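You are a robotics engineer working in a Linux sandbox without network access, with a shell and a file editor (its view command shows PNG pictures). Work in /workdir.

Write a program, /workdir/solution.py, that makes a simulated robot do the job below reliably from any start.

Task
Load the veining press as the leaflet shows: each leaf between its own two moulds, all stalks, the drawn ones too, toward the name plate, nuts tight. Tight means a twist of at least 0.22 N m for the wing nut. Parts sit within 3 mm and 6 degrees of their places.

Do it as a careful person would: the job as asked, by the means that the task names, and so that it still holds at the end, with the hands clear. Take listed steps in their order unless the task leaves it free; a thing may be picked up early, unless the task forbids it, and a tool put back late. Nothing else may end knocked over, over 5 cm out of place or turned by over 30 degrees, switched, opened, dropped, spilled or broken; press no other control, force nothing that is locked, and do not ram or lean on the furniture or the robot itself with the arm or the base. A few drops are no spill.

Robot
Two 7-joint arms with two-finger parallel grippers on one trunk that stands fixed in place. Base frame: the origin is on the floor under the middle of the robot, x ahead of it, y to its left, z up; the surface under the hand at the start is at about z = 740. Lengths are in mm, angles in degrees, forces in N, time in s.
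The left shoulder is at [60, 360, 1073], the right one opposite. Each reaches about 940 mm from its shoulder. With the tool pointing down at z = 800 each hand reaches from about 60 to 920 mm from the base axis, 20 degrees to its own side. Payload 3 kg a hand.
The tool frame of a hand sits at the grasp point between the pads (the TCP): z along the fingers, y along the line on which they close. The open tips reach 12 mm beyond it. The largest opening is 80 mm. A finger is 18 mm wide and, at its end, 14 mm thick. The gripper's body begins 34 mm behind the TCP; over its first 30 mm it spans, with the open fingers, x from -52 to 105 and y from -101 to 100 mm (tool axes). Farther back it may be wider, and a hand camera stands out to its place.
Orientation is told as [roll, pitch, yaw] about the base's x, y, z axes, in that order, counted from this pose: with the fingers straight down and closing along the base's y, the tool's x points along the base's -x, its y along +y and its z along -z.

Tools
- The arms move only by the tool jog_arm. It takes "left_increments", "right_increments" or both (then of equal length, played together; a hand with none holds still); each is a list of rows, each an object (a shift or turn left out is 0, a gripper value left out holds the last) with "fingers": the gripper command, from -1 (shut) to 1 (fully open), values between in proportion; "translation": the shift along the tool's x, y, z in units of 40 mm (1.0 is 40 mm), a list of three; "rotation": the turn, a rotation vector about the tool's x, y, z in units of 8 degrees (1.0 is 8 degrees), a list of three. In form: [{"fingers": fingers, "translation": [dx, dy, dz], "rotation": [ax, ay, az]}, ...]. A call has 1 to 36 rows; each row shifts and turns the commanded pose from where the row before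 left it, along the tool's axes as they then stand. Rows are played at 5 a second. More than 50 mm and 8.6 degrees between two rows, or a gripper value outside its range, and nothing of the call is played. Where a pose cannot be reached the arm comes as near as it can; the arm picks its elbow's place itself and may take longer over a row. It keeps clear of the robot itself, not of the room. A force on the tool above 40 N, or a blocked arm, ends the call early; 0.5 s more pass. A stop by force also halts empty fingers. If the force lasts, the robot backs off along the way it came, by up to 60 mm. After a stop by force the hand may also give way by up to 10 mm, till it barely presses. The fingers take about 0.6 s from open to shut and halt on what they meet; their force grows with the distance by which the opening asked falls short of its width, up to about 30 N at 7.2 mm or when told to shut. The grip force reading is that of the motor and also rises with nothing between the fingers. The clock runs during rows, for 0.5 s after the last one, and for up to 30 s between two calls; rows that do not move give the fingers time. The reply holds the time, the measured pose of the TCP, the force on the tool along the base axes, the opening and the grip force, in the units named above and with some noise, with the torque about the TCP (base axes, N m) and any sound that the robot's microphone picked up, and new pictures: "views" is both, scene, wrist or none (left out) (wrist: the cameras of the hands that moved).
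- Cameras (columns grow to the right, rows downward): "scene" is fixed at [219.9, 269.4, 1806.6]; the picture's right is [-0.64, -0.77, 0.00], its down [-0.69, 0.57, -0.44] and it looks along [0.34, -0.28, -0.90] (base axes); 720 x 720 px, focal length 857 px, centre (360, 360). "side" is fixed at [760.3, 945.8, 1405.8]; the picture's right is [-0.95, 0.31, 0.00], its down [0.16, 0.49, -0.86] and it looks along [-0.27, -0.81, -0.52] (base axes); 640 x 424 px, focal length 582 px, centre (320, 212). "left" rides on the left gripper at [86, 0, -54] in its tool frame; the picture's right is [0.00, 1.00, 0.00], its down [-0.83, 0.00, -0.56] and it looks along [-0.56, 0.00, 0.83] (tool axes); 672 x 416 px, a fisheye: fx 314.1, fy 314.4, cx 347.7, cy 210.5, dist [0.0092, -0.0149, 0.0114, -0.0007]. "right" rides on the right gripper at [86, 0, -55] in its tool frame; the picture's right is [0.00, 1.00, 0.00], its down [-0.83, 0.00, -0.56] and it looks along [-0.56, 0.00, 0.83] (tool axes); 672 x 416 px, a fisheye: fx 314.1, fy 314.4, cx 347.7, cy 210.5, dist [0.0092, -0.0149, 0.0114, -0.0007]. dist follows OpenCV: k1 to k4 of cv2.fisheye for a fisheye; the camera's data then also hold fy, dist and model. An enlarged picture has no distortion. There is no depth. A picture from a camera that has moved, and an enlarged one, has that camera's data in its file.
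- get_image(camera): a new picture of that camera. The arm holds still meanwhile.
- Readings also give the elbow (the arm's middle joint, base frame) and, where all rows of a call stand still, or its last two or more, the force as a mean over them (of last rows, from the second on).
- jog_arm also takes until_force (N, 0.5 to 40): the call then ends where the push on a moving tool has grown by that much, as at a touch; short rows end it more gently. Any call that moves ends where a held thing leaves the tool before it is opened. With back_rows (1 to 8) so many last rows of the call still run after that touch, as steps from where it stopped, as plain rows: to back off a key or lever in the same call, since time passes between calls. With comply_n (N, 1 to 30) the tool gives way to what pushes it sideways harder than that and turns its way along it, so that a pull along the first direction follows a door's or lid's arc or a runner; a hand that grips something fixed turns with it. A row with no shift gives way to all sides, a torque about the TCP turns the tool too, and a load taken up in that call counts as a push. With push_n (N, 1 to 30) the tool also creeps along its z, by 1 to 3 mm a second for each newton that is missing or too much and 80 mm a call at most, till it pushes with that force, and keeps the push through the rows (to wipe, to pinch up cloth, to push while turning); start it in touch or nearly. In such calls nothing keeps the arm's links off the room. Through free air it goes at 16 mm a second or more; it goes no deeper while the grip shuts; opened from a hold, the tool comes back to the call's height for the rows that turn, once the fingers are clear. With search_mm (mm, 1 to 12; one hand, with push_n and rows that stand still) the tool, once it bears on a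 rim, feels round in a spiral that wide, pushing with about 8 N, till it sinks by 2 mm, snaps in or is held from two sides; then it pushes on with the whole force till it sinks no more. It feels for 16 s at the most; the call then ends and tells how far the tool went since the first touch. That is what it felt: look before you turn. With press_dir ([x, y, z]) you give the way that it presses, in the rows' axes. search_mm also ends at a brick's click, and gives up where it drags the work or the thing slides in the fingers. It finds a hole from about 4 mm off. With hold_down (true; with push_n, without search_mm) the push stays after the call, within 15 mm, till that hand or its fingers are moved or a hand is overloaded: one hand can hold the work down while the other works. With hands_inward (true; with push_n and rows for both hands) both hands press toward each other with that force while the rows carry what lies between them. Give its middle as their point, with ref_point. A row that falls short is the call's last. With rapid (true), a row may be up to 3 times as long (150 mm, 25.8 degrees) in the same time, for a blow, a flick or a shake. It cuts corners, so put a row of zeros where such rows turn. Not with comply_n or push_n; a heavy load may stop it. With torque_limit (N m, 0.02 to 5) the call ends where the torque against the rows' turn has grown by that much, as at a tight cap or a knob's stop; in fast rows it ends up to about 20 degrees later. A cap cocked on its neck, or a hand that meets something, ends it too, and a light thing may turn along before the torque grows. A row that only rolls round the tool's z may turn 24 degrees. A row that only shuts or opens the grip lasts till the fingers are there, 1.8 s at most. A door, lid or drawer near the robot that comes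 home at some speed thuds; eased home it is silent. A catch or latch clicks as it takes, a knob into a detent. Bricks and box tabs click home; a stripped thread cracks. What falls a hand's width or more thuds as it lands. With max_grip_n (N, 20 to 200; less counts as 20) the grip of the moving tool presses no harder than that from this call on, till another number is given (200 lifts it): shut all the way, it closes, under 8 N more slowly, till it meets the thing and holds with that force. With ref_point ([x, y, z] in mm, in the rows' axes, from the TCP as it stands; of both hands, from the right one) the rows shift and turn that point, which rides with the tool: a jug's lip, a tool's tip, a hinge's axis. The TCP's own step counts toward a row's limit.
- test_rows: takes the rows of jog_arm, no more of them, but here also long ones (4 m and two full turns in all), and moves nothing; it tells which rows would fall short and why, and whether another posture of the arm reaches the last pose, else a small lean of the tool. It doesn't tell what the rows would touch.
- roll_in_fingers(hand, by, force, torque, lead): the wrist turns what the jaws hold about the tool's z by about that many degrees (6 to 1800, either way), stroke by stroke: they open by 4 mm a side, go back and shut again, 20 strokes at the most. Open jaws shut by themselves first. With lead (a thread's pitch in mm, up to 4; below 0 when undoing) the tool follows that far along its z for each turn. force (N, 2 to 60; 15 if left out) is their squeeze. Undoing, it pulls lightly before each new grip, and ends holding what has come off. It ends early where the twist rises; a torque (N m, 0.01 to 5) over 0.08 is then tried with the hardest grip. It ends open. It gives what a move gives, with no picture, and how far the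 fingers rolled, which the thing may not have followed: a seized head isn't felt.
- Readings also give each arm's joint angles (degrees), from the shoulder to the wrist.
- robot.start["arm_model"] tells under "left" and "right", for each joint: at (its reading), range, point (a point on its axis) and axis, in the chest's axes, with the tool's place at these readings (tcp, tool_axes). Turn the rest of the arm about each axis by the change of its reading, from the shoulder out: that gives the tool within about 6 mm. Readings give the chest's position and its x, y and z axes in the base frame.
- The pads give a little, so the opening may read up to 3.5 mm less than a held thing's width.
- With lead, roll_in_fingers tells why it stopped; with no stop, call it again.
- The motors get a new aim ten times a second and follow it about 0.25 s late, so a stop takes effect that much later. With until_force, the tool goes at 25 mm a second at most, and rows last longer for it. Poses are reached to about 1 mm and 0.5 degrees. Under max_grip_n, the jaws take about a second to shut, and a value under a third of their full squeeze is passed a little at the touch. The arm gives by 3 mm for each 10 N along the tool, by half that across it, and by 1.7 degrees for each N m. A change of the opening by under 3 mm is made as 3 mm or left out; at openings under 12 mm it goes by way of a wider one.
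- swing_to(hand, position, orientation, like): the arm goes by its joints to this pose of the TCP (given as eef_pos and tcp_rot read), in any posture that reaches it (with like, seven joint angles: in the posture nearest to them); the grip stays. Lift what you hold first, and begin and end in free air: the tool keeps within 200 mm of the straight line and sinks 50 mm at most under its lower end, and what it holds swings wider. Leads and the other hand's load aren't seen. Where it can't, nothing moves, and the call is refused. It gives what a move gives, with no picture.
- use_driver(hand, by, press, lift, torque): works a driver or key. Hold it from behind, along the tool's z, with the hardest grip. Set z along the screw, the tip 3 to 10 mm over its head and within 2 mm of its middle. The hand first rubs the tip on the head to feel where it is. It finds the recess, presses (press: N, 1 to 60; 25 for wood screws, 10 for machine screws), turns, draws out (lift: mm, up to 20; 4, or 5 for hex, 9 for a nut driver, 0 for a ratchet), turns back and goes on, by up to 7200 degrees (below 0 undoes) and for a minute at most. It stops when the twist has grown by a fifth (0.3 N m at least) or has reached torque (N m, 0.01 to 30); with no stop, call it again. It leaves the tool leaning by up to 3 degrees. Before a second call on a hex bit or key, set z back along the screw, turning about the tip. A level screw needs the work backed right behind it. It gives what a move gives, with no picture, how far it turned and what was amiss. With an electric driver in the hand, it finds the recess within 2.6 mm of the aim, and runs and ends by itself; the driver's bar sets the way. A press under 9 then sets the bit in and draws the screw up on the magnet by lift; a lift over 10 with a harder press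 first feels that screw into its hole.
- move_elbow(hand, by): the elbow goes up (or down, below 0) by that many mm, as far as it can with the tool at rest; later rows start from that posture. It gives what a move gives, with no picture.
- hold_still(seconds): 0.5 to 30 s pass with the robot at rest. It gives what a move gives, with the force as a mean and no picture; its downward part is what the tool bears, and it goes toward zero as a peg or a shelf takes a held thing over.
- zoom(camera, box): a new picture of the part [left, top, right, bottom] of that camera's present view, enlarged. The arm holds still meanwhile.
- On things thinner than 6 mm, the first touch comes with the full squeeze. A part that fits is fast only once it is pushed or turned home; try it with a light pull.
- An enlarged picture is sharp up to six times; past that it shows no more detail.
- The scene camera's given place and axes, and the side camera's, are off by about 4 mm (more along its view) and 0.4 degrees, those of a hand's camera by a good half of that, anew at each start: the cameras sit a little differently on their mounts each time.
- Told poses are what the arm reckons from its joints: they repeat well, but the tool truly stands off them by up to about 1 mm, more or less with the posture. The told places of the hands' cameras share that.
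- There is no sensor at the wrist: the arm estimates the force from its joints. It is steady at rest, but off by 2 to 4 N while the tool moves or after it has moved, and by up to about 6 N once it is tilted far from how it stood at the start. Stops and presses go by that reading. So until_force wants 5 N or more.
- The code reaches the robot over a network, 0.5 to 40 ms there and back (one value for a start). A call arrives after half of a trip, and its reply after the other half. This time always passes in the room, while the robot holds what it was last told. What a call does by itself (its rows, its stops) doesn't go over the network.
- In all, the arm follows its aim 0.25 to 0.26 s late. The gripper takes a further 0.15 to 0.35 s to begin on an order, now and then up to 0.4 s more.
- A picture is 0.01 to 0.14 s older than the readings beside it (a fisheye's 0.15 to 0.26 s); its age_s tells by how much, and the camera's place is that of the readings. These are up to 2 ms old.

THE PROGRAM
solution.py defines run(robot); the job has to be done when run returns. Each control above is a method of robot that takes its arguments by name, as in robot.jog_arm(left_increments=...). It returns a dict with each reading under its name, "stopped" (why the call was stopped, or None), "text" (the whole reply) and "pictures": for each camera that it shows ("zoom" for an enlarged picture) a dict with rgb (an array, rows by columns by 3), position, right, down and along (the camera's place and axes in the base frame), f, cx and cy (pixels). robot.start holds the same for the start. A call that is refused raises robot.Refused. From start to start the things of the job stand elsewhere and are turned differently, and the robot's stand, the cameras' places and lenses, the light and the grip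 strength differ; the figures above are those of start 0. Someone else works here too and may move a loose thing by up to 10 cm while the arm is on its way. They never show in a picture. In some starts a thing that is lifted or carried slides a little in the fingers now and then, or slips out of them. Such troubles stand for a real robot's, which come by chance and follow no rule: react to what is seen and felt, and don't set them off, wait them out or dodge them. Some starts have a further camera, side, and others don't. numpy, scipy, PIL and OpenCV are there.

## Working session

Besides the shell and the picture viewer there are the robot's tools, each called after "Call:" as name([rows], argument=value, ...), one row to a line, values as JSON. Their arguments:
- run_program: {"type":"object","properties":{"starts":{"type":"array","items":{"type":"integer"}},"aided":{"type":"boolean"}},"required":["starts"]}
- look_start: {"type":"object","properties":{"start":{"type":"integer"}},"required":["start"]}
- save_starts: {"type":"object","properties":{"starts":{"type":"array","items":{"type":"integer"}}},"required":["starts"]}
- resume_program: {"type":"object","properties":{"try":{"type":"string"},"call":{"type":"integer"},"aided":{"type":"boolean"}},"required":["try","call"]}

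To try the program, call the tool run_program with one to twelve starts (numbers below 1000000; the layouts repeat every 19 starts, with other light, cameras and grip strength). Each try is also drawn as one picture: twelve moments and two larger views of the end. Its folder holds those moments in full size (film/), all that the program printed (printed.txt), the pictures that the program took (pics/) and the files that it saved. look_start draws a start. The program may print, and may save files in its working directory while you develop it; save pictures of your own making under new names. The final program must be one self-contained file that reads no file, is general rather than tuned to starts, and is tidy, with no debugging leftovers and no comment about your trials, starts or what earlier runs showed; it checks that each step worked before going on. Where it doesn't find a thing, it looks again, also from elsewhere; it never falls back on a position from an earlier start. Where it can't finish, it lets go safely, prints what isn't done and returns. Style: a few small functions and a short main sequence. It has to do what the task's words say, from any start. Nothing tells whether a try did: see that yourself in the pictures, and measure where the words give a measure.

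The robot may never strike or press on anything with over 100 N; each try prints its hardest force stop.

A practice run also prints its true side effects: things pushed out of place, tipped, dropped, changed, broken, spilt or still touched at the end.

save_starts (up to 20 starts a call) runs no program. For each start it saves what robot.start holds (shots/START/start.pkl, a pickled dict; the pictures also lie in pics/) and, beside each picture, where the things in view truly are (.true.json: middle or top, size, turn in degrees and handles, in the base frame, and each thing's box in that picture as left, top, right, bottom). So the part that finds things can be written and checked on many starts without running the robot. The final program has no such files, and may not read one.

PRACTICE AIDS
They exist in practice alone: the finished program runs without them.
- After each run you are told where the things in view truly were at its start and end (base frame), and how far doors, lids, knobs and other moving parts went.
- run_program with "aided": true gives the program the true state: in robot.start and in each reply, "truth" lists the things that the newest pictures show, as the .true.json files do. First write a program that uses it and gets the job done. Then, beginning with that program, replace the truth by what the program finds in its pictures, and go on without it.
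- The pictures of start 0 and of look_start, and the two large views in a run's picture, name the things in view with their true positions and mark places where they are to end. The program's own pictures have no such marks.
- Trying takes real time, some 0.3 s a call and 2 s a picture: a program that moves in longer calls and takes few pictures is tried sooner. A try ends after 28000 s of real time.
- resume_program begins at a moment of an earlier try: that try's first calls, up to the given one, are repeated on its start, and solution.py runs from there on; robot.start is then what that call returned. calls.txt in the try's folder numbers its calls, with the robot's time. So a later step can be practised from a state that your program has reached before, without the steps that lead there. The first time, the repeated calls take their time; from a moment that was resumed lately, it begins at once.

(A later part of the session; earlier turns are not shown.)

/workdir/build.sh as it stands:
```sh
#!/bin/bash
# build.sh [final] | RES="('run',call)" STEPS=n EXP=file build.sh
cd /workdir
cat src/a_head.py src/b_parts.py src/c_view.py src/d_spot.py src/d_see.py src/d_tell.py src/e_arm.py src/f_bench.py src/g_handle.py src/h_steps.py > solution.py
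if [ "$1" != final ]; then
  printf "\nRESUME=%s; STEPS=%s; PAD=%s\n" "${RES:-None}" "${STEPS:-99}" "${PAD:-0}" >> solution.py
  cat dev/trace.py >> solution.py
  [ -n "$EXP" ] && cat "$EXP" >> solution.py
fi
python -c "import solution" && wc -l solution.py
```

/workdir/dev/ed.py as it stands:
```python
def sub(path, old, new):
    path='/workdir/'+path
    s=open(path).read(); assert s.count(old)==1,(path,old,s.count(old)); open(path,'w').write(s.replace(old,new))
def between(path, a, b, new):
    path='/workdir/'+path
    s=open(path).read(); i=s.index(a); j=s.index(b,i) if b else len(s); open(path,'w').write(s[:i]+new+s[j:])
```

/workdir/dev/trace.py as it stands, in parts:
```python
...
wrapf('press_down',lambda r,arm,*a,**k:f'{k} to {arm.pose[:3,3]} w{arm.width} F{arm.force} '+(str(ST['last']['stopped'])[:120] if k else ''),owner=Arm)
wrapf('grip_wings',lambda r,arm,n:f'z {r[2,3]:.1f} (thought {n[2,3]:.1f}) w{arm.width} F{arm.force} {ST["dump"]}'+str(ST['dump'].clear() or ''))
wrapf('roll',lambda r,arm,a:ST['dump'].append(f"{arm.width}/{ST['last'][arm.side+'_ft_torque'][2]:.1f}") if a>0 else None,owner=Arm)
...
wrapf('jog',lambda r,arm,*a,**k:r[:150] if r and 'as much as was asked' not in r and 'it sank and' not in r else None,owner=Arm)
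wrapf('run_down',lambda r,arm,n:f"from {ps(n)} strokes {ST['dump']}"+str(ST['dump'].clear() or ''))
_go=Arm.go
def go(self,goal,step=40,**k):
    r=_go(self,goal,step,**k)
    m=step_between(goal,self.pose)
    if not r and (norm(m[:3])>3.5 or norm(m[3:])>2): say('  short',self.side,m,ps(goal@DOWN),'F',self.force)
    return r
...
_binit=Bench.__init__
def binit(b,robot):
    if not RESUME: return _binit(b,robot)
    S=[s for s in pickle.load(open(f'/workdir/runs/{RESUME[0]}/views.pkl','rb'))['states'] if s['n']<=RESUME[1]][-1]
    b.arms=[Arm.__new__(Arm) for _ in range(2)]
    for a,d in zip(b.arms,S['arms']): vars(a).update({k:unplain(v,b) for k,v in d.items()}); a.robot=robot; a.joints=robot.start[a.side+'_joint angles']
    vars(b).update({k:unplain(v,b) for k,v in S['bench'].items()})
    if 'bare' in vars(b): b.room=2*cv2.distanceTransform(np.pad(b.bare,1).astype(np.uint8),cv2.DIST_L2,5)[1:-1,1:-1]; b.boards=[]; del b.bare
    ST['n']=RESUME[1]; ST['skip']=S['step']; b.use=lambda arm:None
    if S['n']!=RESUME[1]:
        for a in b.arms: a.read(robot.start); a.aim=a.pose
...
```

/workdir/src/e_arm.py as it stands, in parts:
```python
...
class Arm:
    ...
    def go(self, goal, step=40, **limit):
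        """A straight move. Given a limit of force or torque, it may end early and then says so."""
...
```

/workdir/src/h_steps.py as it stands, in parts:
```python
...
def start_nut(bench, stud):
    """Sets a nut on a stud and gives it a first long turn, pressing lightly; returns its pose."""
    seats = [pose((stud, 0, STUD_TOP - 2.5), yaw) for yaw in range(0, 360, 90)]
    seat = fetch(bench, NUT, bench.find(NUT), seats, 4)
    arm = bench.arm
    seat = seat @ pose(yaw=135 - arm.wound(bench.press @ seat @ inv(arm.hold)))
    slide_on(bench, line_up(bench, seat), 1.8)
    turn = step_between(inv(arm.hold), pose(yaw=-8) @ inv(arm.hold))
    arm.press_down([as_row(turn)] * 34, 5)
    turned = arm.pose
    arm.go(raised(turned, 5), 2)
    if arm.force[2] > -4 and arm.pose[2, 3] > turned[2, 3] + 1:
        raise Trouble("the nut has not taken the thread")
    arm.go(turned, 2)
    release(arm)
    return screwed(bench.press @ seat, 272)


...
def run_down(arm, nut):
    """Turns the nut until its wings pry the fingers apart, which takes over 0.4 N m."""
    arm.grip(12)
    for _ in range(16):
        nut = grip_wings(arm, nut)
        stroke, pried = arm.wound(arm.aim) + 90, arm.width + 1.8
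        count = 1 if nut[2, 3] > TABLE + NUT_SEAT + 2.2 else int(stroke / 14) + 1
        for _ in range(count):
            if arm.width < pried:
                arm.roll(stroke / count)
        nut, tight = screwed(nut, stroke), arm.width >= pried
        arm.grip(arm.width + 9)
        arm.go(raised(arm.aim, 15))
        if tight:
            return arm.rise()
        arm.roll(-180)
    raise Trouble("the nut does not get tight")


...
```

```bash
cd /workdir/dev; python - <<'EOF'
from ed import *
sub('src/h_steps.py','''    arm.go(turned, 2)
''','')
EOF
cd ..; RES="('030_start6',597)" PAD=0 ./build.sh
```

```text
1287 solution.py
```

Call:
resume_program(try="030_start6", call=597, aided=true)

```text
start 6: the program ran to its end; ended at 1283 s after 336 calls; force stops 0; side effects: none; picture: runs/033_start6/film.png
truly, at the start (base frame, mm): veining press base middle [545.0, 110.0, 789.0], turned 109.0 degrees; blue lower mould middle [509.0, 326.0, 745.0], turned -83.0 degrees; wired rose leaf middle [708.0, 13.0, 755.0], turned -85.0 degrees; blue upper mould middle [680.0, -119.0, 745.0], turned -102.0 degrees; yellow lower mould middle [683.0, 305.0, 745.0], turned -93.0 degrees; wired round leaf middle [695.0, 160.0, 755.0], turned -85.0 degrees; yellow upper mould middle [407.0, -149.0, 745.0], turned -114.0 degrees; red lower mould middle [389.0, 208.0, 745.0], turned -103.0 degrees; wired willow leaf middle [702.0, 86.0, 755.0], turned -85.0 degrees; red upper mould middle [563.0, -165.0, 745.0], turned -65.0 degrees; press bar middle [509.0, -24.0, 746.0], turned 175.0 degrees; washer middle [760.0, 355.0, 757.0], turned -88.0 degrees; washer middle [766.0, -84.0, 757.0], turned -90.0 degrees; wing nut middle [761.0, 294.0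, 759.0], turned -88.0 degrees; wing nut middle [766.0, -145.0, 759.0], turned -90.0 degrees; red rose pick middle [677.0, -427.0, 769.0], turned -90.0 degrees
truly, at the end (base frame, mm): veining press base middle [545.0, 110.0, 789.0], turned 109.0 degrees; blue lower mould middle [546.0, 110.0, 763.0], turned 109.0 degrees; wired rose leaf middle [565.0, 117.0, 766.0], turned 109.0 degrees; blue upper mould middle [545.0, 109.0, 773.0], turned 109.0 degrees; yellow lower mould middle [545.0, 110.0, 783.0], turned 109.0 degrees; wired round leaf middle [565.0, 117.0, 786.0], turned 110.0 degrees; yellow upper mould middle [545.0, 111.0, 793.0], turned 109.0 degrees; red lower mould middle [546.0, 111.0, 802.0], turned 109.0 degrees; wired willow leaf middle [563.0, 116.0, 805.0], turned 108.0 degrees; red upper mould middle [545.0, 111.0, 812.0], turned 109.0 degrees; press bar middle [546.0, 110.0, 823.0], turned 109.0 degrees; washer middle [562.0, 62.0, 830.0], turned -140.0 degrees; washer middle [528.0, 159.0, 830.0], turned -18.0 degrees; wing nut middle [562.0, 61.0, 842.0], turned -165.0 degrees; wing nut middle [528.0, 159.0, 842.0], turned 18.0 degrees; wreath arc middle [505.0, -545.0, 751.0], turned 0.0 degrees
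  0.2  0.2  0.  -0.1]
[778 1075s] take wing nut w 38.9
[784 1086s]   fit press v17 q0.80 [545.7 110.  740.5] y-250.7 t0.0 d [-0.2 -0.   0.5 -0.   0.   0.2]
[784 1086s]   fit press v17 q0.81 [545.7 110.  740.5] y-250.7 t0.0 d [-0.2 -0.   0.5 -0.   0.   0.3]
[786 1087s]   fit wing nut v19 q0.98 [478.8 156.  872. ] y-221.3 t0.4 d [-0.2 -0.  -0.4  0.3  0.3  0.2]
[792 1101s] press_down {} to [527.8 159.3 854.5] w38.9 F[-5.6 -3.4  4.9] 
[793 1102s]   short right [-0.   0.   5.   0.  -0.  -0.1] [527.8 159.3 859.5] y-44.2 t0.6 F [-3.7 -0.4 -5.2]
[795 1106s]   short right [-0.6  0.5 -3.6 -0.1 -0.1 -0. ] [527.8 159.3 869.5] y-44.1 t0.6 F [-0.7  0.4  0.9]
[800 1119s] grip_wings z 834.7 (thought 835.6) w2.9 F[-2.   1.7  0.1] []
[807 1133s] grip_wings z 833.9 (thought 833.9) w3.1 F[-0.4  0.1 -0.3] ['2.9/-0.1']
[814 1144s] grip_wings z 833.4 (thought 833.3) w3.1 F[-0.2  1.   1.7] ['3.1/0.0']
[821 1155s] grip_wings z 832.6 (thought 832.8) w3.1 F[-1.1  0.5  0.3] ['3.1/-0.1']
[840 1174s] grip_wings z 832.0 (thought 832.0) w3.1 F[ 0.7 -1.6  3. ] ['3.1/0.1', '3.1/0.0', '2.9/0.1', '2.9/0.0', '2.9/-0.0', '2.9/0.1', '2.9/0.1', '2.9/0.1', '2.9/0.1', '2.9/-0.2', '2.9/-0.1', '2.9/-0.0', '2.9/-0.1']
[859 1193s] grip_wings z 831.5 (thought 831.4) w3.1 F[-0.4 -0.4  2.1] ['3.1/-0.0', '3.1/-0.1', '3.1/-0.0', '3.1/-0.1', '3.1/0.1', '3.1/0.0', '3.1/-0.1', '3.1/-0.1', '3.1/0.1', '3.1/0.0', '3.1/-0.1', '3.1/-0.1', '3.1/0.0']
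[878 1212s] grip_wings z 830.9 (thought 830.9) w3.1 F[-1.2  1.9 -0.5] ['3.1/-0.0', '3.1/0.0', '3.1/0.0', '3.1/0.0', '3.1/0.1', '3.1/0.1', '3.1/0.1', '3.1/0.0', '3.1/0.0', '3.1/0.0', '3.1/0.1', '3.1/0.1', '3.1/0.3']
[894 1225s] run_down from [528.5 159.  835.6] y-133.6 t0.0 strokes ['3.1/-0.0', '3.1/-0.0', '3.1/0.1', '3.1/0.3', '3.1/0.2', '3.1/0.3', '3.1/0.2', '3.1/0.4', '3.1/0.4', '3.1/0.2', '3.1/0.3', '3.1/0.4', '7.1/0.7']
[894 1225s] ===== 16 fasten_nut -52.0
[906 1244s] nut_pose v20 q0.94 [562.6  60.8 830.6] y-164.6 t0.2
[906 1244s] measure wing nut v20 [562.6  60.8 830.6] y-164.6 t0.2 q0.94
[910 1252s] grip_wings z 830.7 (thought 830.6) w2.9 F[1.3 0.  1.3] []
[914 1256s] run_down from [562.6  60.8 830.6] y-164.6 t0.0 strokes ['6.3/0.6']
[914 1256s] ===== 17 fasten_nut 52.0
[924 1268s] nut_pose v23 q0.96 [528.6 159.  830.2] y18.4 t0.3
[924 1268s] measure wing nut v23 [528.6 159.  830.2] y18.4 t0.3 q0.96
[928 1276s] grip_wings z 830.8 (thought 830.2) w2.9 F[-0.7 -0.2  1.2] []
[932 1280s] run_down from [528.6 159.  830.2] y18.4 t0.0 strokes ['6.3/0.6']
END real 742 s
```

```bash
cd /workdir; grep -E 'grip_wings|run_down|press_down|Setback|short' runs/033_start6/printed.txt | head -16| cut -c1-260
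```

```text
[640 902s] press_down {} to [562.4  61.3 854.2] w38.9 F[-0.1  1.7  5.1] 
[641 904s]   short left [-0.1 -0.   4.9 -0.   0.   0. ] [562.4  61.3 859.2] y-212.7 t0.9 F [ 3.2 -1.  -7.2]
[643 907s]   short left [-0.2  0.2 -4.3  0.1  0.  -0.1] [562.4  61.3 869.3] y-212.7 t0.9 F [-0.2 -1.2  0.8]
[648 920s] grip_wings z 835.1 (thought 835.8) w2.9 F[-0.8 -0.6  2.9] []
[655 932s] grip_wings z 834.5 (thought 834.3) w2.9 F[-0.1  2.1  1.8] ['2.9/-0.1']
[662 943s] grip_wings z 833.7 (thought 833.9) w2.9 F[ 0.  -1.5  2.4] ['2.9/-0.0']
[669 954s] grip_wings z 833.0 (thought 833.1) w3.1 F[ 1.8 -0.8  0.4] ['2.9/0.0']
[688 973s] grip_wings z 832.6 (thought 832.4) w2.9 F[-0.8  3.5  0.8] ['2.9/-0.1', '2.9/-0.1', '2.9/-0.0', '2.9/-0.0', '2.9/-0.1', '2.9/0.0', '2.9/-0.0', '2.9/-0.1', '2.9/0.0', '2.9/-0.1', '2.9/-0.1', '2.9/0.1', '2.9/-0.0']
[707 992s] grip_wings z 832.1 (thought 832.0) w3.1 F[-0.2  1.2  1.1] ['2.9/-0.1', '2.9/-0.1', '2.9/0.0', '2.9/-0.1', '2.9/0.0', '2.9/-0.0', '2.9/-0.0', '2.9/-0.1', '2.9/-0.2', '2.9/-0.1', '2.9/0.0', '2.9/-0.0', '2.9/-0.1']
[726 1010s] grip_wings z 831.2 (thought 831.5) w2.9 F[-1.2  1.5  0.9] ['3.1/-0.1', '3.1/-0.1', '2.9/0.1', '2.9/0.0', '2.9/-0.1', '2.9/-0.2', '2.9/-0.2', '2.9/0.1', '2.9/0.0', '2.9/-0.0', '2.9/0.1', '2.9/0.1', '2.9/-0.1']
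[745 1029s] grip_wings z 830.7 (thought 830.6) w3.1 F[-0.3  1.9  2.2] ['2.9/-0.1', '2.9/0.1', '2.9/-0.0', '2.9/0.2', '2.9/0.2', '3.1/0.2', '3.1/0.2', '3.1/0.2', '3.1/0.3', '3.1/0.5', '3.1/0.2', '3.1/0.3', '3.1/0.4']
[749 1033s] run_down from [562.6  61.  835.8] y57.2 t0.0 strokes ['6.9/0.6']
[792 1101s] press_down {} to [527.8 159.3 854.5] w38.9 F[-5.6 -3.4  4.9] 
[793 1102s]   short right [-0.   0.   5.   0.  -0.  -0.1] [527.8 159.3 859.5] y-44.2 t0.6 F [-3.7 -0.4 -5.2]
[795 1106s]   short right [-0.6  0.5 -3.6 -0.1 -0.1 -0. ] [527.8 159.3 869.5] y-44.1 t0.6 F [-0.7  0.4  0.9]
[800 1119s] grip_wings z 834.7 (thought 835.6) w2.9 F[-2.   1.7  0.1] []
```

View /workdir/runs/033_start6/film.png

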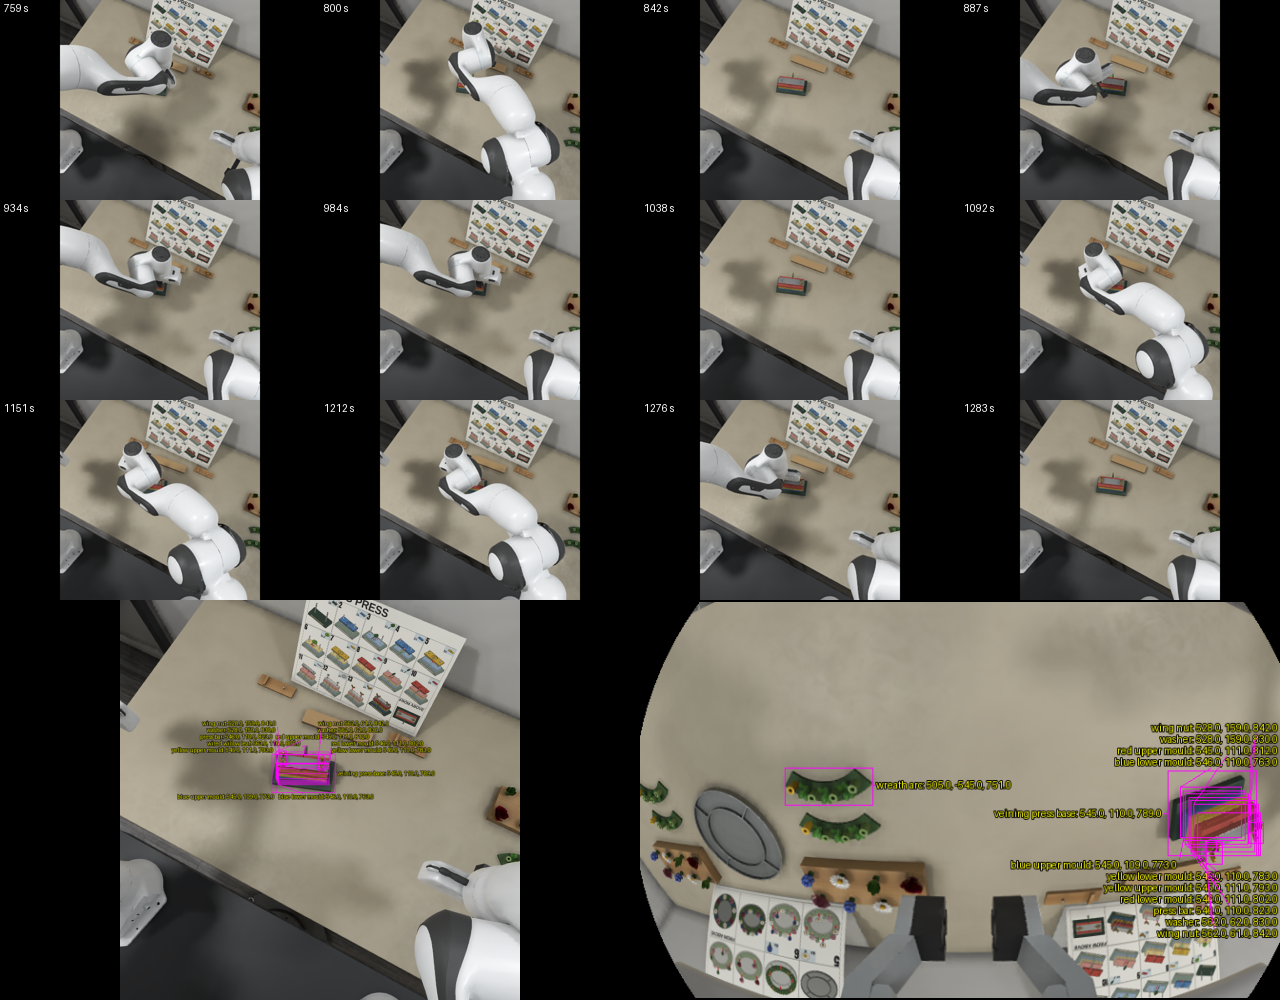

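```bash
cd /workdir/dev; python - <<'EOF'
from ed import *
sub('dev/trace.py','''def binit(b,robot):
    if not RESUME: return _binit(b,robot)
''','''def binit(b,robot):
    global RESUME
    if not RESUME: return _binit(b,robot)
    if isinstance(RESUME,list):
        def when(r):
            return [float(l.split()[1]) for l in open(f'/workdir/runs/{r[0]}/calls.txt') if l.split()[:1]==[str(r[1])]][0]
        RESUME=min(RESUME,key=lambda r:abs(when(r)-robot.start['time']))
''')
sub('dev/trace.py','''f'z {r[2,3]:.1f} (thought {n[2,3]:.1f}) w{arm.width} F{arm.force} {ST["dump"]}'+''','''f'z {r[2,3]:.1f} ({n[2,3]:.1f}) w{arm.width} {ST["dump"][-1:]}'+''')
sub('dev/trace.py','''strokes {ST['dump']}"''','''strokes {ST['dump'][-4:]}"''')
sub('dev/trace.py','''if not r and (norm(m[:3])>3.5 or norm(m[3:])>2)''','''if not r and step not in (2,10) and (norm(m[:3])>3.5 or norm(m[3:])>2)''')
sub('src/h_steps.py','NUT_SEAT + 2.2','NUT_SEAT + 2')
EOF
cd ..; head -3 runs/023_start2/calls.txt; RES="[('023_start2',454),('023_start3',541)]" PAD=0 ./build.sh
```

```text
1 2.2 s jog_arm
2 3.1 s jog_arm
3 6.6 s jog_arm
1292 solution.py
```

Call:
resume_program(try="023_start3", call=541, aided=true)

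```text
start 3: the program ran to its end; ended at 1570 s after 608 calls; force stops 0; side effects: none; picture: runs/034_start3/film.png
truly, at the start (base frame, mm): veining press base middle [511.0, 146.0, 789.0], turned 117.0 degrees; blue lower mould middle [627.0, 341.0, 745.0], turned -74.0 degrees; wired rose leaf middle [675.0, 42.0, 755.0], turned -81.0 degrees; blue upper mould middle [728.0, -106.0, 745.0], turned -87.0 degrees; yellow lower mould middle [746.0, 350.0, 745.0], turned -84.0 degrees; wired round leaf middle [653.0, 188.0, 755.0], turned -81.0 degrees; yellow upper mould middle [514.0, -91.0, 745.0], turned -69.0 degrees; red lower mould middle [492.0, 355.0, 745.0], turned -74.0 degrees; wired willow leaf middle [664.0, 115.0, 755.0], turned -81.0 degrees; red upper mould middle [634.0, -83.0, 745.0], turned -91.0 degrees; press bar middle [811.0, 174.0, 746.0], turned -93.0 degrees; washer middle [816.0, 366.0, 757.0], turned -90.0 degrees; washer middle [816.0, -34.0, 757.0], turned -90.0 degrees; wing nut middle [816.0, 305.0, 759.0], turned -90.0 degrees; wing nut middle [803.0, -93.0, 754.0], turned 44.0 degrees; red rose pick middle [727.0, -377.0, 769.0], turned -90.0 degrees
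truly, at the end (base frame, mm): veining press base middle [511.0, 146.0, 789.0], turned 117.0 degrees; blue lower mould middle [511.0, 145.0, 763.0], turned 117.0 degrees; wired rose leaf middle [529.0, 155.0, 766.0], turned 117.0 degrees; blue upper mould middle [511.0, 147.0, 773.0], turned 117.0 degrees; yellow lower mould middle [510.0, 146.0, 783.0], turned 117.0 degrees; wired round leaf middle [528.0, 156.0, 786.0], turned 116.0 degrees; yellow upper mould middle [511.0, 146.0, 793.0], turned 117.0 degrees; red lower mould middle [511.0, 146.0, 803.0], turned 117.0 degrees; wired willow leaf middle [528.0, 156.0, 806.0], turned 117.0 degrees; red upper mould middle [511.0, 146.0, 813.0], turned 117.0 degrees; press bar middle [510.0, 146.0, 824.0], turned -63.0 degrees; washer middle [491.0, 195.0, 840.0], turned -63.0 degrees; washer middle [535.0, 100.0, 830.0], turned -61.0 degrees; wing nut middle [534.0, 100.0, 842.0], turned -155.0 degrees; wing nut middle [499.0, -112.0, 746.0], turned -89.0 degrees; cork block middle [682.0, 117.0, 747.0], turned -81.0 degrees
.8 331.4 740.1] y-270.0 t0.0', '[817.1 -70.5 740.1] y89.6 t0.0']
[987 1329s]   fit press v72 q0.84 [511.6 146.5 741.2] y-243.1 t0.0 d [ 0.2 -0.3  1.2  0.  -0.  -0. ]
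[987 1329s]   fit press v72 q0.84 [511.6 146.5 741.2] y-243.1 t0.0 d [ 0.1 -0.3  1.2  0.  -0.  -0. ]
[987 1329s] candidates wing nut [[800, -100]]
[1004 1355s] nut_pose v74 q0.85 [796.9 -86.4 759.3] y42.0 t116.5
[1004 1355s] measure wing nut v74 [796.9 -86.4 759.3] y42.0 t116.5 q0.85
[1004 1355s] plan 0 grips: none
[1004 1355s] plan 0 grips: none
Setback: the wing nut is out of reach
[1023 1382s] candidates nut board [[816, 330], [816, -68], [668, 166], [684, 58], [758, -348]]
[1031 1397s] measure_boards ['[816.9 331.3 740.1] y-270.0 t0.0', '[816.9 -70.6 740. ] y89.7 t0.0']
[1039 1410s]   fit press v83 q0.84 [511.6 146.4 741.1] y-243.1 t0.0 d [-0.1  0.1  1.1 -0.  -0.   0. ]
[1039 1410s]   fit press v83 q0.84 [511.6 146.4 741.1] y-243.1 t0.0 d [-0.1  0.1  1.1 -0.  -0.   0. ]
[1039 1410s] candidates wing nut [[798, -100]]
[1056 1435s] nut_pose v85 q0.87 [796.7 -86.4 759.6] y-137.6 t116.5
[1056 1435s] measure wing nut v85 [796.7 -86.4 759.6] y-137.6 t116.5 q0.87
[1056 1435s] plan 0 grips: none
[1056 1435s] plan 0 grips: none
Setback: the wing nut is out of reach
[1075 1461s] candidates nut board [[820, 332], [682, 64], [820, -70], [666, 172], [700, 216]]
[1086 1479s] measure_boards ['[816.9 331.2 740.1] y-270.0 t0.0', '[816.9 -70.5 740.1] y89.6 t0.0']
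[1094 1490s]   fit press v95 q0.84 [511.6 146.4 741.2] y-243.1 t0.0 d [-0.1 -0.   1.2 -0.  -0.   0. ]
[1094 1490s]   fit press v95 q0.84 [511.6 146.4 741.2] y-243.1 t0.0 d [-0.  -0.1  1.2 -0.  -0.   0. ]
[1094 1490s] candidates wing nut [[800, -100]]
[1111 1515s] nut_pose v97 q0.85 [796.9 -86.3 759.5] y42.9 t116.2
[1111 1515s] measure wing nut v97 [796.9 -86.3 759.5] y42.9 t116.2 q0.85
[1111 1515s] plan 1 grips: none
[1112 1515s] plan 1 grips: right grip [806.9 -96.8 763.2] y-226.5 t45.0 w-114 goal [ 510.  -112.   752.3] y-90.0 t116.0 w30 lean 45
[1118 1526s]   fit wing nut v100 q0.86 [796.3 -86.1 758.6] y43.0 t116.1 d [ 0.3  1.1 -0.1  0.2 -0.2 -0.1]
[1123 1534s] take wing nut w 38.9
[1125 1535s]   fit wing nut v101 q0.86 [796.7 -85.4 879.8] y47.3 t111.5 d [ 0.   0.9  0.6  4.5  0.3 -1.6]
[1146 1565s] nut_pose v102 q0.46 [ 502.  -118.6  748.7] y-264.4 t70.6
[1146 1565s] measure wing nut v102 None q0.46
Setback: the wing nut is not where it was put
Stopped: too many setbacks. Not done: wing nut, last check of a nut, last check of a nut
END real 734 s
```

Call:
resume_program(try="023_start2", call=454, aided=true)

```text
start 2: the program ran to its end; ended at 1874 s after 915 calls; force stops 1, the hardest at 40 N; side effects: none; picture: runs/035_start2/film.png
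truly, at the start (base frame, mm): veining press base middle [500.0, 162.0, 789.0], turned -6.0 degrees; blue lower mould middle [641.0, 365.0, 745.0], turned -89.0 degrees; wired rose leaf middle [773.0, 54.0, 755.0], turned -86.0 degrees; blue upper mould middle [778.0, -69.0, 745.0], turned -84.0 degrees; yellow lower mould middle [782.0, 357.0, 745.0], turned -81.0 degrees; wired round leaf middle [764.0, 202.0, 755.0], turned -86.0 degrees; yellow upper mould middle [527.0, -26.0, 745.0], turned -101.0 degrees; red lower mould middle [547.0, 317.0, 745.0], turned -85.0 degrees; wired willow leaf middle [768.0, 128.0, 755.0], turned -86.0 degrees; red upper mould middle [649.0, -65.0, 745.0], turned -103.0 degrees; press bar middle [684.0, 129.0, 746.0], turned -90.0 degrees; washer middle [867.0, 343.0, 757.0], turned -91.0 degrees; washer middle [856.0, -46.0, 757.0], turned -86.0 degrees; wing nut middle [842.0, 282.0, 750.0], turned -96.0 degrees; wing nut middle [861.0, -107.0, 759.0], turned -86.0 degrees; red rose pick middle [777.0, -377.0, 769.0], turned -90.0 degrees
truly, at the end (base frame, mm): veining press base middle [500.0, 162.0, 789.0], turned -6.0 degrees; blue lower mould middle [500.0, 161.0, 763.0], turned -6.0 degrees; wired rose leaf middle [498.0, 142.0, 766.0], turned -6.0 degrees; blue upper mould middle [499.0, 162.0, 773.0], turned -6.0 degrees; yellow lower mould middle [499.0, 161.0, 783.0], turned -6.0 degrees; wired round leaf middle [498.0, 140.0, 786.0], turned -6.0 degrees; yellow upper mould middle [500.0, 161.0, 793.0], turned -6.0 degrees; red lower mould middle [499.0, 161.0, 803.0], turned -6.0 degrees; wired willow leaf middle [498.0, 142.0, 806.0], turned -6.0 degrees; red upper mould middle [500.0, 162.0, 813.0], turned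 -6.0 degrees; press bar middle [500.0, 161.0, 824.0], turned -6.0 degrees; washer middle [448.0, 167.0, 830.0], turned -133.0 degrees; washer middle [551.0, 156.0, 831.0], turned -3.0 degrees; wing nut middle [621.0, 450.0, 746.0], turned -90.0 degrees; wing nut middle [448.0, 167.0, 842.0], turned 11.0 degrees; nut board middle [866.0, 307.0, 748.0], turned -92.0 degrees
andidates wing nut [[622, 460], [608, 422]]
[1135 1555s] nut_pose v113 q0.47 [617.5 436.3 748.4] y-119.0 t76.6
[1135 1555s] measure wing nut v113 None q0.47
[1151 1576s] nut_pose v116 q0.41 [626.8 443.3 743.4] y-82.9 t60.8
[1151 1576s] measure wing nut v116 None q0.41
Setback: no wing nut was found
[1170 1601s] candidates nut board [[858, -80], [780, 76], [774, 184], [858, 306], [820, 36]]
[1184 1622s] measure_boards ['[858.4 -81.5 739.7] y-265.7 t0.0', '[866.5 306.6 740. ] y88.6 t0.0']
[1190 1628s]   fit press v127 q0.80 [499.8 161.2 740.9] y-5.9 t0.0 d [ 0.1  0.1  0.9 -0.  -0.  -0. ]
[1190 1628s]   fit press v127 q0.80 [499.8 161.2 740.9] y-5.9 t0.0 d [ 0.1  0.1  0.9 -0.  -0.  -0. ]
[1190 1628s] candidates wing nut [[620, 456], [610, 416]]
[1205 1647s] nut_pose v129 q0.47 [616.7 435.8 748.5] y-118.5 t81.1
[1205 1647s] measure wing nut v129 None q0.47
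[1221 1668s] nut_pose v132 q0.41 [625.  441.2 751.9] y-75.6 t68.8
[1221 1668s] measure wing nut v132 None q0.41
Setback: no wing nut was found
[1240 1692s] candidates nut board [[858, 308], [780, 76], [852, -82], [774, 184], [820, 40]]
[1253 1715s] measure_boards ['[866.9 306.7 740. ] y88.6 t0.0', '[858.4 -81.6 739.7] y-265.7 t0.0']
[1261 1727s]   fit press v142 q0.89 [499.7 161.3 740.9] y-5.9 t0.0 d [-0.1  0.1  0.9 -0.  -0.  -0. ]
[1261 1727s]   fit press v142 q0.89 [499.7 161.3 740.9] y-5.9 t0.0 d [-0.1  0.1  0.9 -0.  -0.  -0. ]
[1261 1727s] candidates wing nut [[628, 450], [432, 116]]
[1276 1746s] nut_pose v144 q0.47 [617.4 436.1 748.9] y-118.4 t77.5
[1276 1746s] measure wing nut v144 None q0.47
[1292 1768s] nut_pose v147 q0.00 None
[1292 1768s] measure wing nut v147 None q0.00
Setback: no wing nut was found
[1311 1792s] candidates nut board [[780, 76], [774, 184], [856, -82], [860, 306], [808, 220]]
[1329 1824s] measure_boards ['[858.4 -81.5 739.7] y-265.7 t0.0', '[866.6 306.7 740. ] y88.7 t0.0']
[1335 1830s]   fit press v158 q0.76 [499.8 161.2 741. ] y-5.9 t0.0 d [ 0.1 -0.1  1.  -0.  -0.   0. ]
[1335 1830s]   fit press v158 q0.76 [499.8 161.2 741. ] y-5.9 t0.0 d [ 0.1 -0.1  1.  -0.  -0.   0. ]
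[1335 1830s] candidates wing nut [[628, 448], [604, 420]]
[1350 1849s] nut_pose v160 q0.48 [625.4 437.1 741.6] y-99.2 t85.6
[1350 1849s] measure wing nut v160 None q0.48
[1366 1870s] nut_pose v163 q0.45 [624.2 441.4 751.2] y-81.9 t69.2
[1366 1870s] measure wing nut v163 None q0.45
Setback: no wing nut was found
Stopped: too many setbacks. Not done: wing nut, last check of a nut, last check of a nut
END real 907 s
```

```bash
cd /workdir; grep -vE 'fit press|candidates nut|measure_boards|nut_pose|grip_wings' runs/034_start3/printed.txt | head -52| cut -c1-180; echo; grep -vE 'fit press|candidates nut|measure_boards|nut_pose|grip_wings' runs/035_start2/printed.txt | head -75| cut -c1-180
```

```text
[541 0s] ===== 11 survey
[575 761s] ===== 12 put_washer -52.0
[575 761s] candidates washer [[830, -26], [828, 370], [846, 312], [846, 262]]
[585 774s] measure washer v12 [816.5 -34.1 756.8] y-0.0 t0.3 q1.00
[589 784s] plan 316 grips: right grip [813.9 -35.5 765.8] y30.0 t20.0 w-7 goal [535.1 100.2 836.5] y26.9 t0.0 w-13 lean 20
[594 790s]   fit washer v14 q1.00 [815.9 -35.2 757.5] y-0.0 t0.5 d [-0.6 -1.2  0.6  0.3 -0.2  0. ]
[599 798s] take washer w 19.8
[607 805s]   fit washer v17 q0.97 [426.3 161.9 877.4] y27.1 t0.5 d [-0.2  0.3 -0.1  0.1  0.3  0. ]
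[620 823s]   fit washer v18 q0.39 [533.8  99.5 830.8] y-243.8 t0.0 d [ 0.4  0.8  0.   0.   0.  -0.1]
[620 823s] ===== 13 put_washer 52.0
[620 823s] candidates washer [[828, 370], [846, 312], [846, 262]]
[632 842s] measure washer v19 [816.6 366.2 756.8] y0.0 t0.2 q1.00
[633 842s] plan 412 grips: left grip [816.6 366.2 766.3] y-30.0 t0.0 w-30 goal [488.6 192.7 835.9] y-33.7 t0.0 w-42 lean 0
[639 852s]   fit washer v21 q1.00 [816.1 366.1 757.7] y0.0 t0.6 d [-0.5 -0.1  0.9 -0.2 -0.4  0. ]
[644 860s] take washer w 20.2
[652 867s]   fit washer v24 q1.00 [446.3  99.6 880.4] y-33.5 t0.4 d [-0.3 -0.1  0.  -0.1  0.4  0. ]
[657 873s] lower touch 5.8 at [489.  193.1 848.9] aim [488.8 192.9 843.1]
[658 874s] press_down {} to [489.3 192.9 848.7] w19.8 F[-0.5  2.5  7.9] 
[659 877s] jog stopped in row 4 (left hand): the held thing left the tool; the commanded pose is now the measured one
[659 877s] lower touch -0.3 at [488.5 193.1 842.8] aim [489.3 192.9 843.1]
Setback: the washer is not in the fingers
[700 936s]   fit washer v33 q0.21 [486.6 192.7 831.4] y-243.4 t0.2 d [ 0.6  1.2 -0.1  0.   0.2 -0.3]
[700 936s] ===== 14 fasten_nut -52.0
[700 936s] candidates wing nut [[816, 306], [800, -100]]
[715 954s] measure wing nut v34 [816.5 305.  748.2] y-89.9 t0.4 q0.99
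[716 954s] plan 249 grips: left grip [816.4 305.  767.2] y0.1 t0.0 w4 goal [534.9  99.9 837.5] y-153.1 t0.0 w-34 lean 0
[722 963s]   fit wing nut v37 q0.99 [816.4 305.1 748.4] y-90.0 t0.4 d [-0.1 -0.1  0.2  0.1 -0.  -0. ]
[727 971s] take wing nut w 38.9
[735 978s]   fit wing nut v40 q0.98 [446.  193.8 871.6] y-29.4 t0.4 d [-0.5  0.1 -0.2  0.1  0.  -0.4]
[740 985s] lower touch -0.4 at [534.4 100.2 855.8] aim [534.7 100.3 856.2]
[741 992s] press_down {} to [533.9 100.2 854.6] w38.9 F[-1.6  1.5  4.2] 
[831 1103s] run_down from [534.2 100.1 836.1] y58.9 t0.0 strokes ['3.3/0.6', '3.3/0.8', '4.4/0.7', '5.3/0.6']
[831 1103s] ===== 15 fasten_nut 52.0
[831 1103s] candidates wing nut [[800, -100]]
[848 1129s] measure wing nut v41 [796.8 -86.4 759.4] y-135.5 t116.6 q0.89
[848 1129s] plan 0 grips: none
[848 1129s] plan 0 grips: none
Setback: the wing nut is out of reach
[883 1182s] candidates wing nut [[798, -100]]
[900 1206s] measure wing nut v52 [796.7 -86.5 759.5] y41.9 t116.6 q0.86
[900 1206s] plan 0 grips: none
[900 1206s] plan 0 grips: none
Setback: the wing nut is out of reach
[935 1255s] candidates wing nut [[800, -100]]
[952 1278s] measure wing nut v63 [796.8 -86.4 759.4] y42.1 t116.5 q0.87
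[952 1278s] plan 0 grips: none
[952 1278s] plan 0 grips: none
Setback: the wing nut is out of reach
[987 1329s] candidates wing nut [[800, -100]]
[1004 1355s] measure wing nut v74 [796.9 -86.4 759.3] y42.0 t116.5 q0.85
[1004 1355s] plan 0 grips: none
[1004 1355s] plan 0 grips: none

[454 0s] ===== 11 survey
[491 668s] ===== 12 put_washer -52.0
[491 668s] candidates washer [[868, 342], [856, -46], [900, 134], [904, 344], [904, 216]]
[501 682s] measure washer v13 [867.2 342.4 756.8] y0.0 t0.2 q1.00
[502 682s] plan 380 grips: left grip [865.3 343.5 766. ] y-30.0 t15.0 w-29 goal [448.2 166.5 836.4] y-36.1 t0.0 w-40 lean 15
[508 692s]   fit washer v15 q1.00 [866.5 343.  757.5] y0.0 t0.6 d [-0.7  0.6  0.7 -0.3 -0.3 -0. ]
[513 700s] take washer w 19.8
[521 708s]   fit washer v18 q0.96 [418.3 148.4 879. ] y-36.4 t0.2 d [-0.2  0.5 -0.6  0.1  0.1 -0. ]
[527 715s] lower touch 2.5 at [448.2 167.5 847.8] aim [448.  167.7 845.3]
[528 718s] jog stopped in row 3 (left hand): the force on the tool passed its limit at 40 N (the readings are from after the stop); the commanded pose is now the mea
[528 718s] press_down {'search_mm': 4} to [447.  169.7 844.4] w19.8 F[ 0.4  1.6 -0.2] stopped in row 3 (left hand): the force on the tool passed its limit at 40 N (the readings are
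[535 727s]   fit washer v19 q0.44 [447.6 167.4 830.6] y-5.8 t0.1 d [-0.8  1.6  0.2  0.1 -0.   0.1]
[535 727s] ===== 13 put_washer 52.0
[535 727s] candidates washer [[856, -46], [900, 134], [904, 344], [904, 216], [900, -64]]
[547 745s] measure washer v20 [855.6 -45.7 755.7] y0.0 t0.3 q1.00
[548 745s] plan 393 grips: right grip [852.5 -47.5 764.4] y30.0 t25.0 w-8 goal [551.7 155.1 835.6] y54.1 t0.0 w-38 lean 25
[554 754s]   fit washer v22 q1.00 [854.6 -46.3 756.2] y0.0 t0.5 d [-1.  -0.5  0.6  0.1 -0.1  0. ]
[559 762s] take washer w 19.8
[569 772s]   fit washer v25 q0.46 [416.9 126.7 876.3] y54.3 t4.9 d [-0.2  0.5  2.1 -3.3  3.7 -0.1]
Setback: the washer has slipped in the fingers
[616 840s]   fit washer v35 q0.05 [555.8 156.7 831.5] y-6.0 t0.1 d [ 3.9  1.8  0.4 -0.   0.1 -0. ]
[616 840s] candidates washer [[572, -86], [902, 340], [902, 294], [900, -64], [902, 136]]
[628 859s] measure washer v36 [571.8 -86.9 739.6] y5.0 t0.2 q1.00
[628 859s] plan 0 grips: none
[628 859s] plan 0 grips: none
Setback: the washer is out of reach
[673 921s]   fit washer v48 q0.04 [554.7 155.9 831.5] y-6.0 t0.1 d [ 3.   0.7  0.3 -0.   0.1  0. ]
[673 921s] candidates washer [[572, -88], [902, 340], [900, -64], [902, 292], [900, 132]]
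[685 938s] measure washer v49 [571.7 -87.  739.6] y5.1 t0.2 q1.00
[685 938s] plan 0 grips: none
[685 938s] plan 0 grips: none
Setback: the washer is out of reach
[730 998s]   fit washer v61 q0.02 [554.8 155.2 831.6] y-5.7 t0.1 d [ 3.  -0.2  0.3 -0.   0.1  0.4]
[730 998s] candidates washer [[572, -88], [902, 340], [902, 134], [902, 296], [900, -64]]
[742 1016s] measure washer v62 [571.6 -87.1 740.3] y5.0 t0.1 q1.00
[743 1016s] plan 24 grips: right grip [571.6 -87.1 753. ] y60.0 t0.0 w-32 goal [551.8 155.7 836.4] y23.9 t0.0 w-33 lean 0
[749 1022s]   fit washer v64 q1.00 [571.4 -87.7 740.8] y5.0 t0.3 d [-0.3 -0.6  0.6  0.2 -0.1 -0. ]
[752 1027s] lower touch 2.5 at [571.5 -88.2 752. ] aim [571.4 -87.7 749.5]
[755 1032s] take washer w 20.8
[763 1039s]   fit washer v67 q1.00 [424.3 187.4 880.5] y24.0 t0.5 d [-0.  -0.3  0.  -0.3  0.2  0.1]
[768 1046s] lower touch 4.7 at [550.9 156.4 847.5] aim [550.7 156.3 842.8]
[769 1047s] press_down {} to [550.9 156.3 847.5] w21.1 F[-2.3  2.1  7.9] 
[778 1059s]   fit washer v68 q0.44 [550.8 155.5 829.8] y-6.1 t0.0 d [ 0.1 -1.   0.1 -0.   0.  -0.1]
[778 1059s] ===== 14 fasten_nut -52.0
[778 1059s] candidates wing nut [[858, -106], [844, 270], [824, 306]]
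[793 1079s] measure wing nut v69 [ 860.3 -106.6  747. ] y-85.8 t0.8 q0.96
[797 1079s] plan 275 grips: none
[798 1079s] plan 275 grips: right grip [ 859.1 -106.6  765.7] y4.2 t25.0 w13 goal [436. -90. 741.] y-30.0 t0.0 w-24 lean 24
[804 1092s]   fit wing nut v72 q0.99 [ 860.5 -106.4  746.6] y-85.7 t0.8 d [-0.1  0.1 -0.4 -0.1 -0.1  0. ]
[809 1100s] take wing nut w 38.7
[811 1101s]   fit wing nut v73 q0.70 [ 860.9 -106.1  866.4] y-85.5 t1.6 d [-0.3  0.2 -0.2 -2.3 -0.   0.3]
[818 1115s] park right twisted [-133.6, 51.2, 142.1, 157.4, -30.6, 70.0, 32.0]
[834 1138s] measure wing nut v74 [435.7 -89.7 738.5] y-209.7 t0.1 q0.92
[835 1138s] plan 402 grips: right grip [435.8 -89.7 757.5] y60.3 t0.0 w-25 goal [447.3 167.4 835.7] y-186.0 t0.0 w-30 lean 0
[841 1147s]   fit wing nut v77 q1.00 [435.7 -90.  738.9] y-209.9 t0.1 d [-0.2  0.3  0.3 -0.   0.  -0.1]
[846 1154s] take wing nut w 38.7
[854 1165s]   fit wing nut v80 q1.00 [429.1 200.6 871.7] y-36.8 t0.9 d [-0.1 -0.2  0.3 -0.4  0.3 -0.3]
[859 1171s] lower touch -0.5 at [447.7 167.3 854.2] aim [448.  167.3 854.7]
[860 1178s] press_down {} to [447.1 166.9 853.2] w38.7 F[-3.4  2.8  3. ] 
[957 1305s] run_down from [447.5 167.1 835.4] y51.7 t0.0 strokes ['7.0/0.7']
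[957 1305s] ===== 15 fasten_nut 52.0
[957 1305s] candidates wing nut [[844, 270], [824, 306]]
[974 1333s] measure wing nut v81 [847.6 281.5 760.3] y84.0 t151.8 q0.90
[974 1333s] plan 8 grips: none
[975 1333s] plan 8 grips: left grip [832.4 283.1 753.8] y-6.1 t0.0 w-0 goal [632.  450.  752.3] y90.0 t116.0 w-9 lean 36
[981 1342s]   fit wing nut v84 q0.95 [848.1 281.7 760.2] y84.2 t151.7 d [-0.3 -0.5 -0.1 -0.1  0.2 -0.2]
[986 1350s] take wing nut w 39.0
[988 1352s]   fit wing nut v85 q0.71 [847.5 281.4 892. ] y83.9 t151.2 d [-0.3  0.8 -0.4 -0.5  0.1  0.3]
[1009 1380s] measure wing nut v86 None q0.49
Setback: the wing nut is not where it was put
[1046 1434s] candidates wing nut [[628, 450], [432, 116]]
[1061 1452s] measure wing nut v97 None q0.48
[1077 1474s] measure wing nut v100 None q0.00
Setback: no wing nut was found
[1120 1536s] candidates wing nut [[622, 460], [608, 422]]
```

```bash
cd /workdir/dev; python show.py 034_start3 "[17,18,24,33,41,42,43,102,103,104,100,101]" 4 400; cp /tmp/a.png /tmp/b.png;  python show.py 035_start2 "[18,19,25,35,67,68,81,82,86,87,88,85]" 4 400
```

```text
(no output)
```

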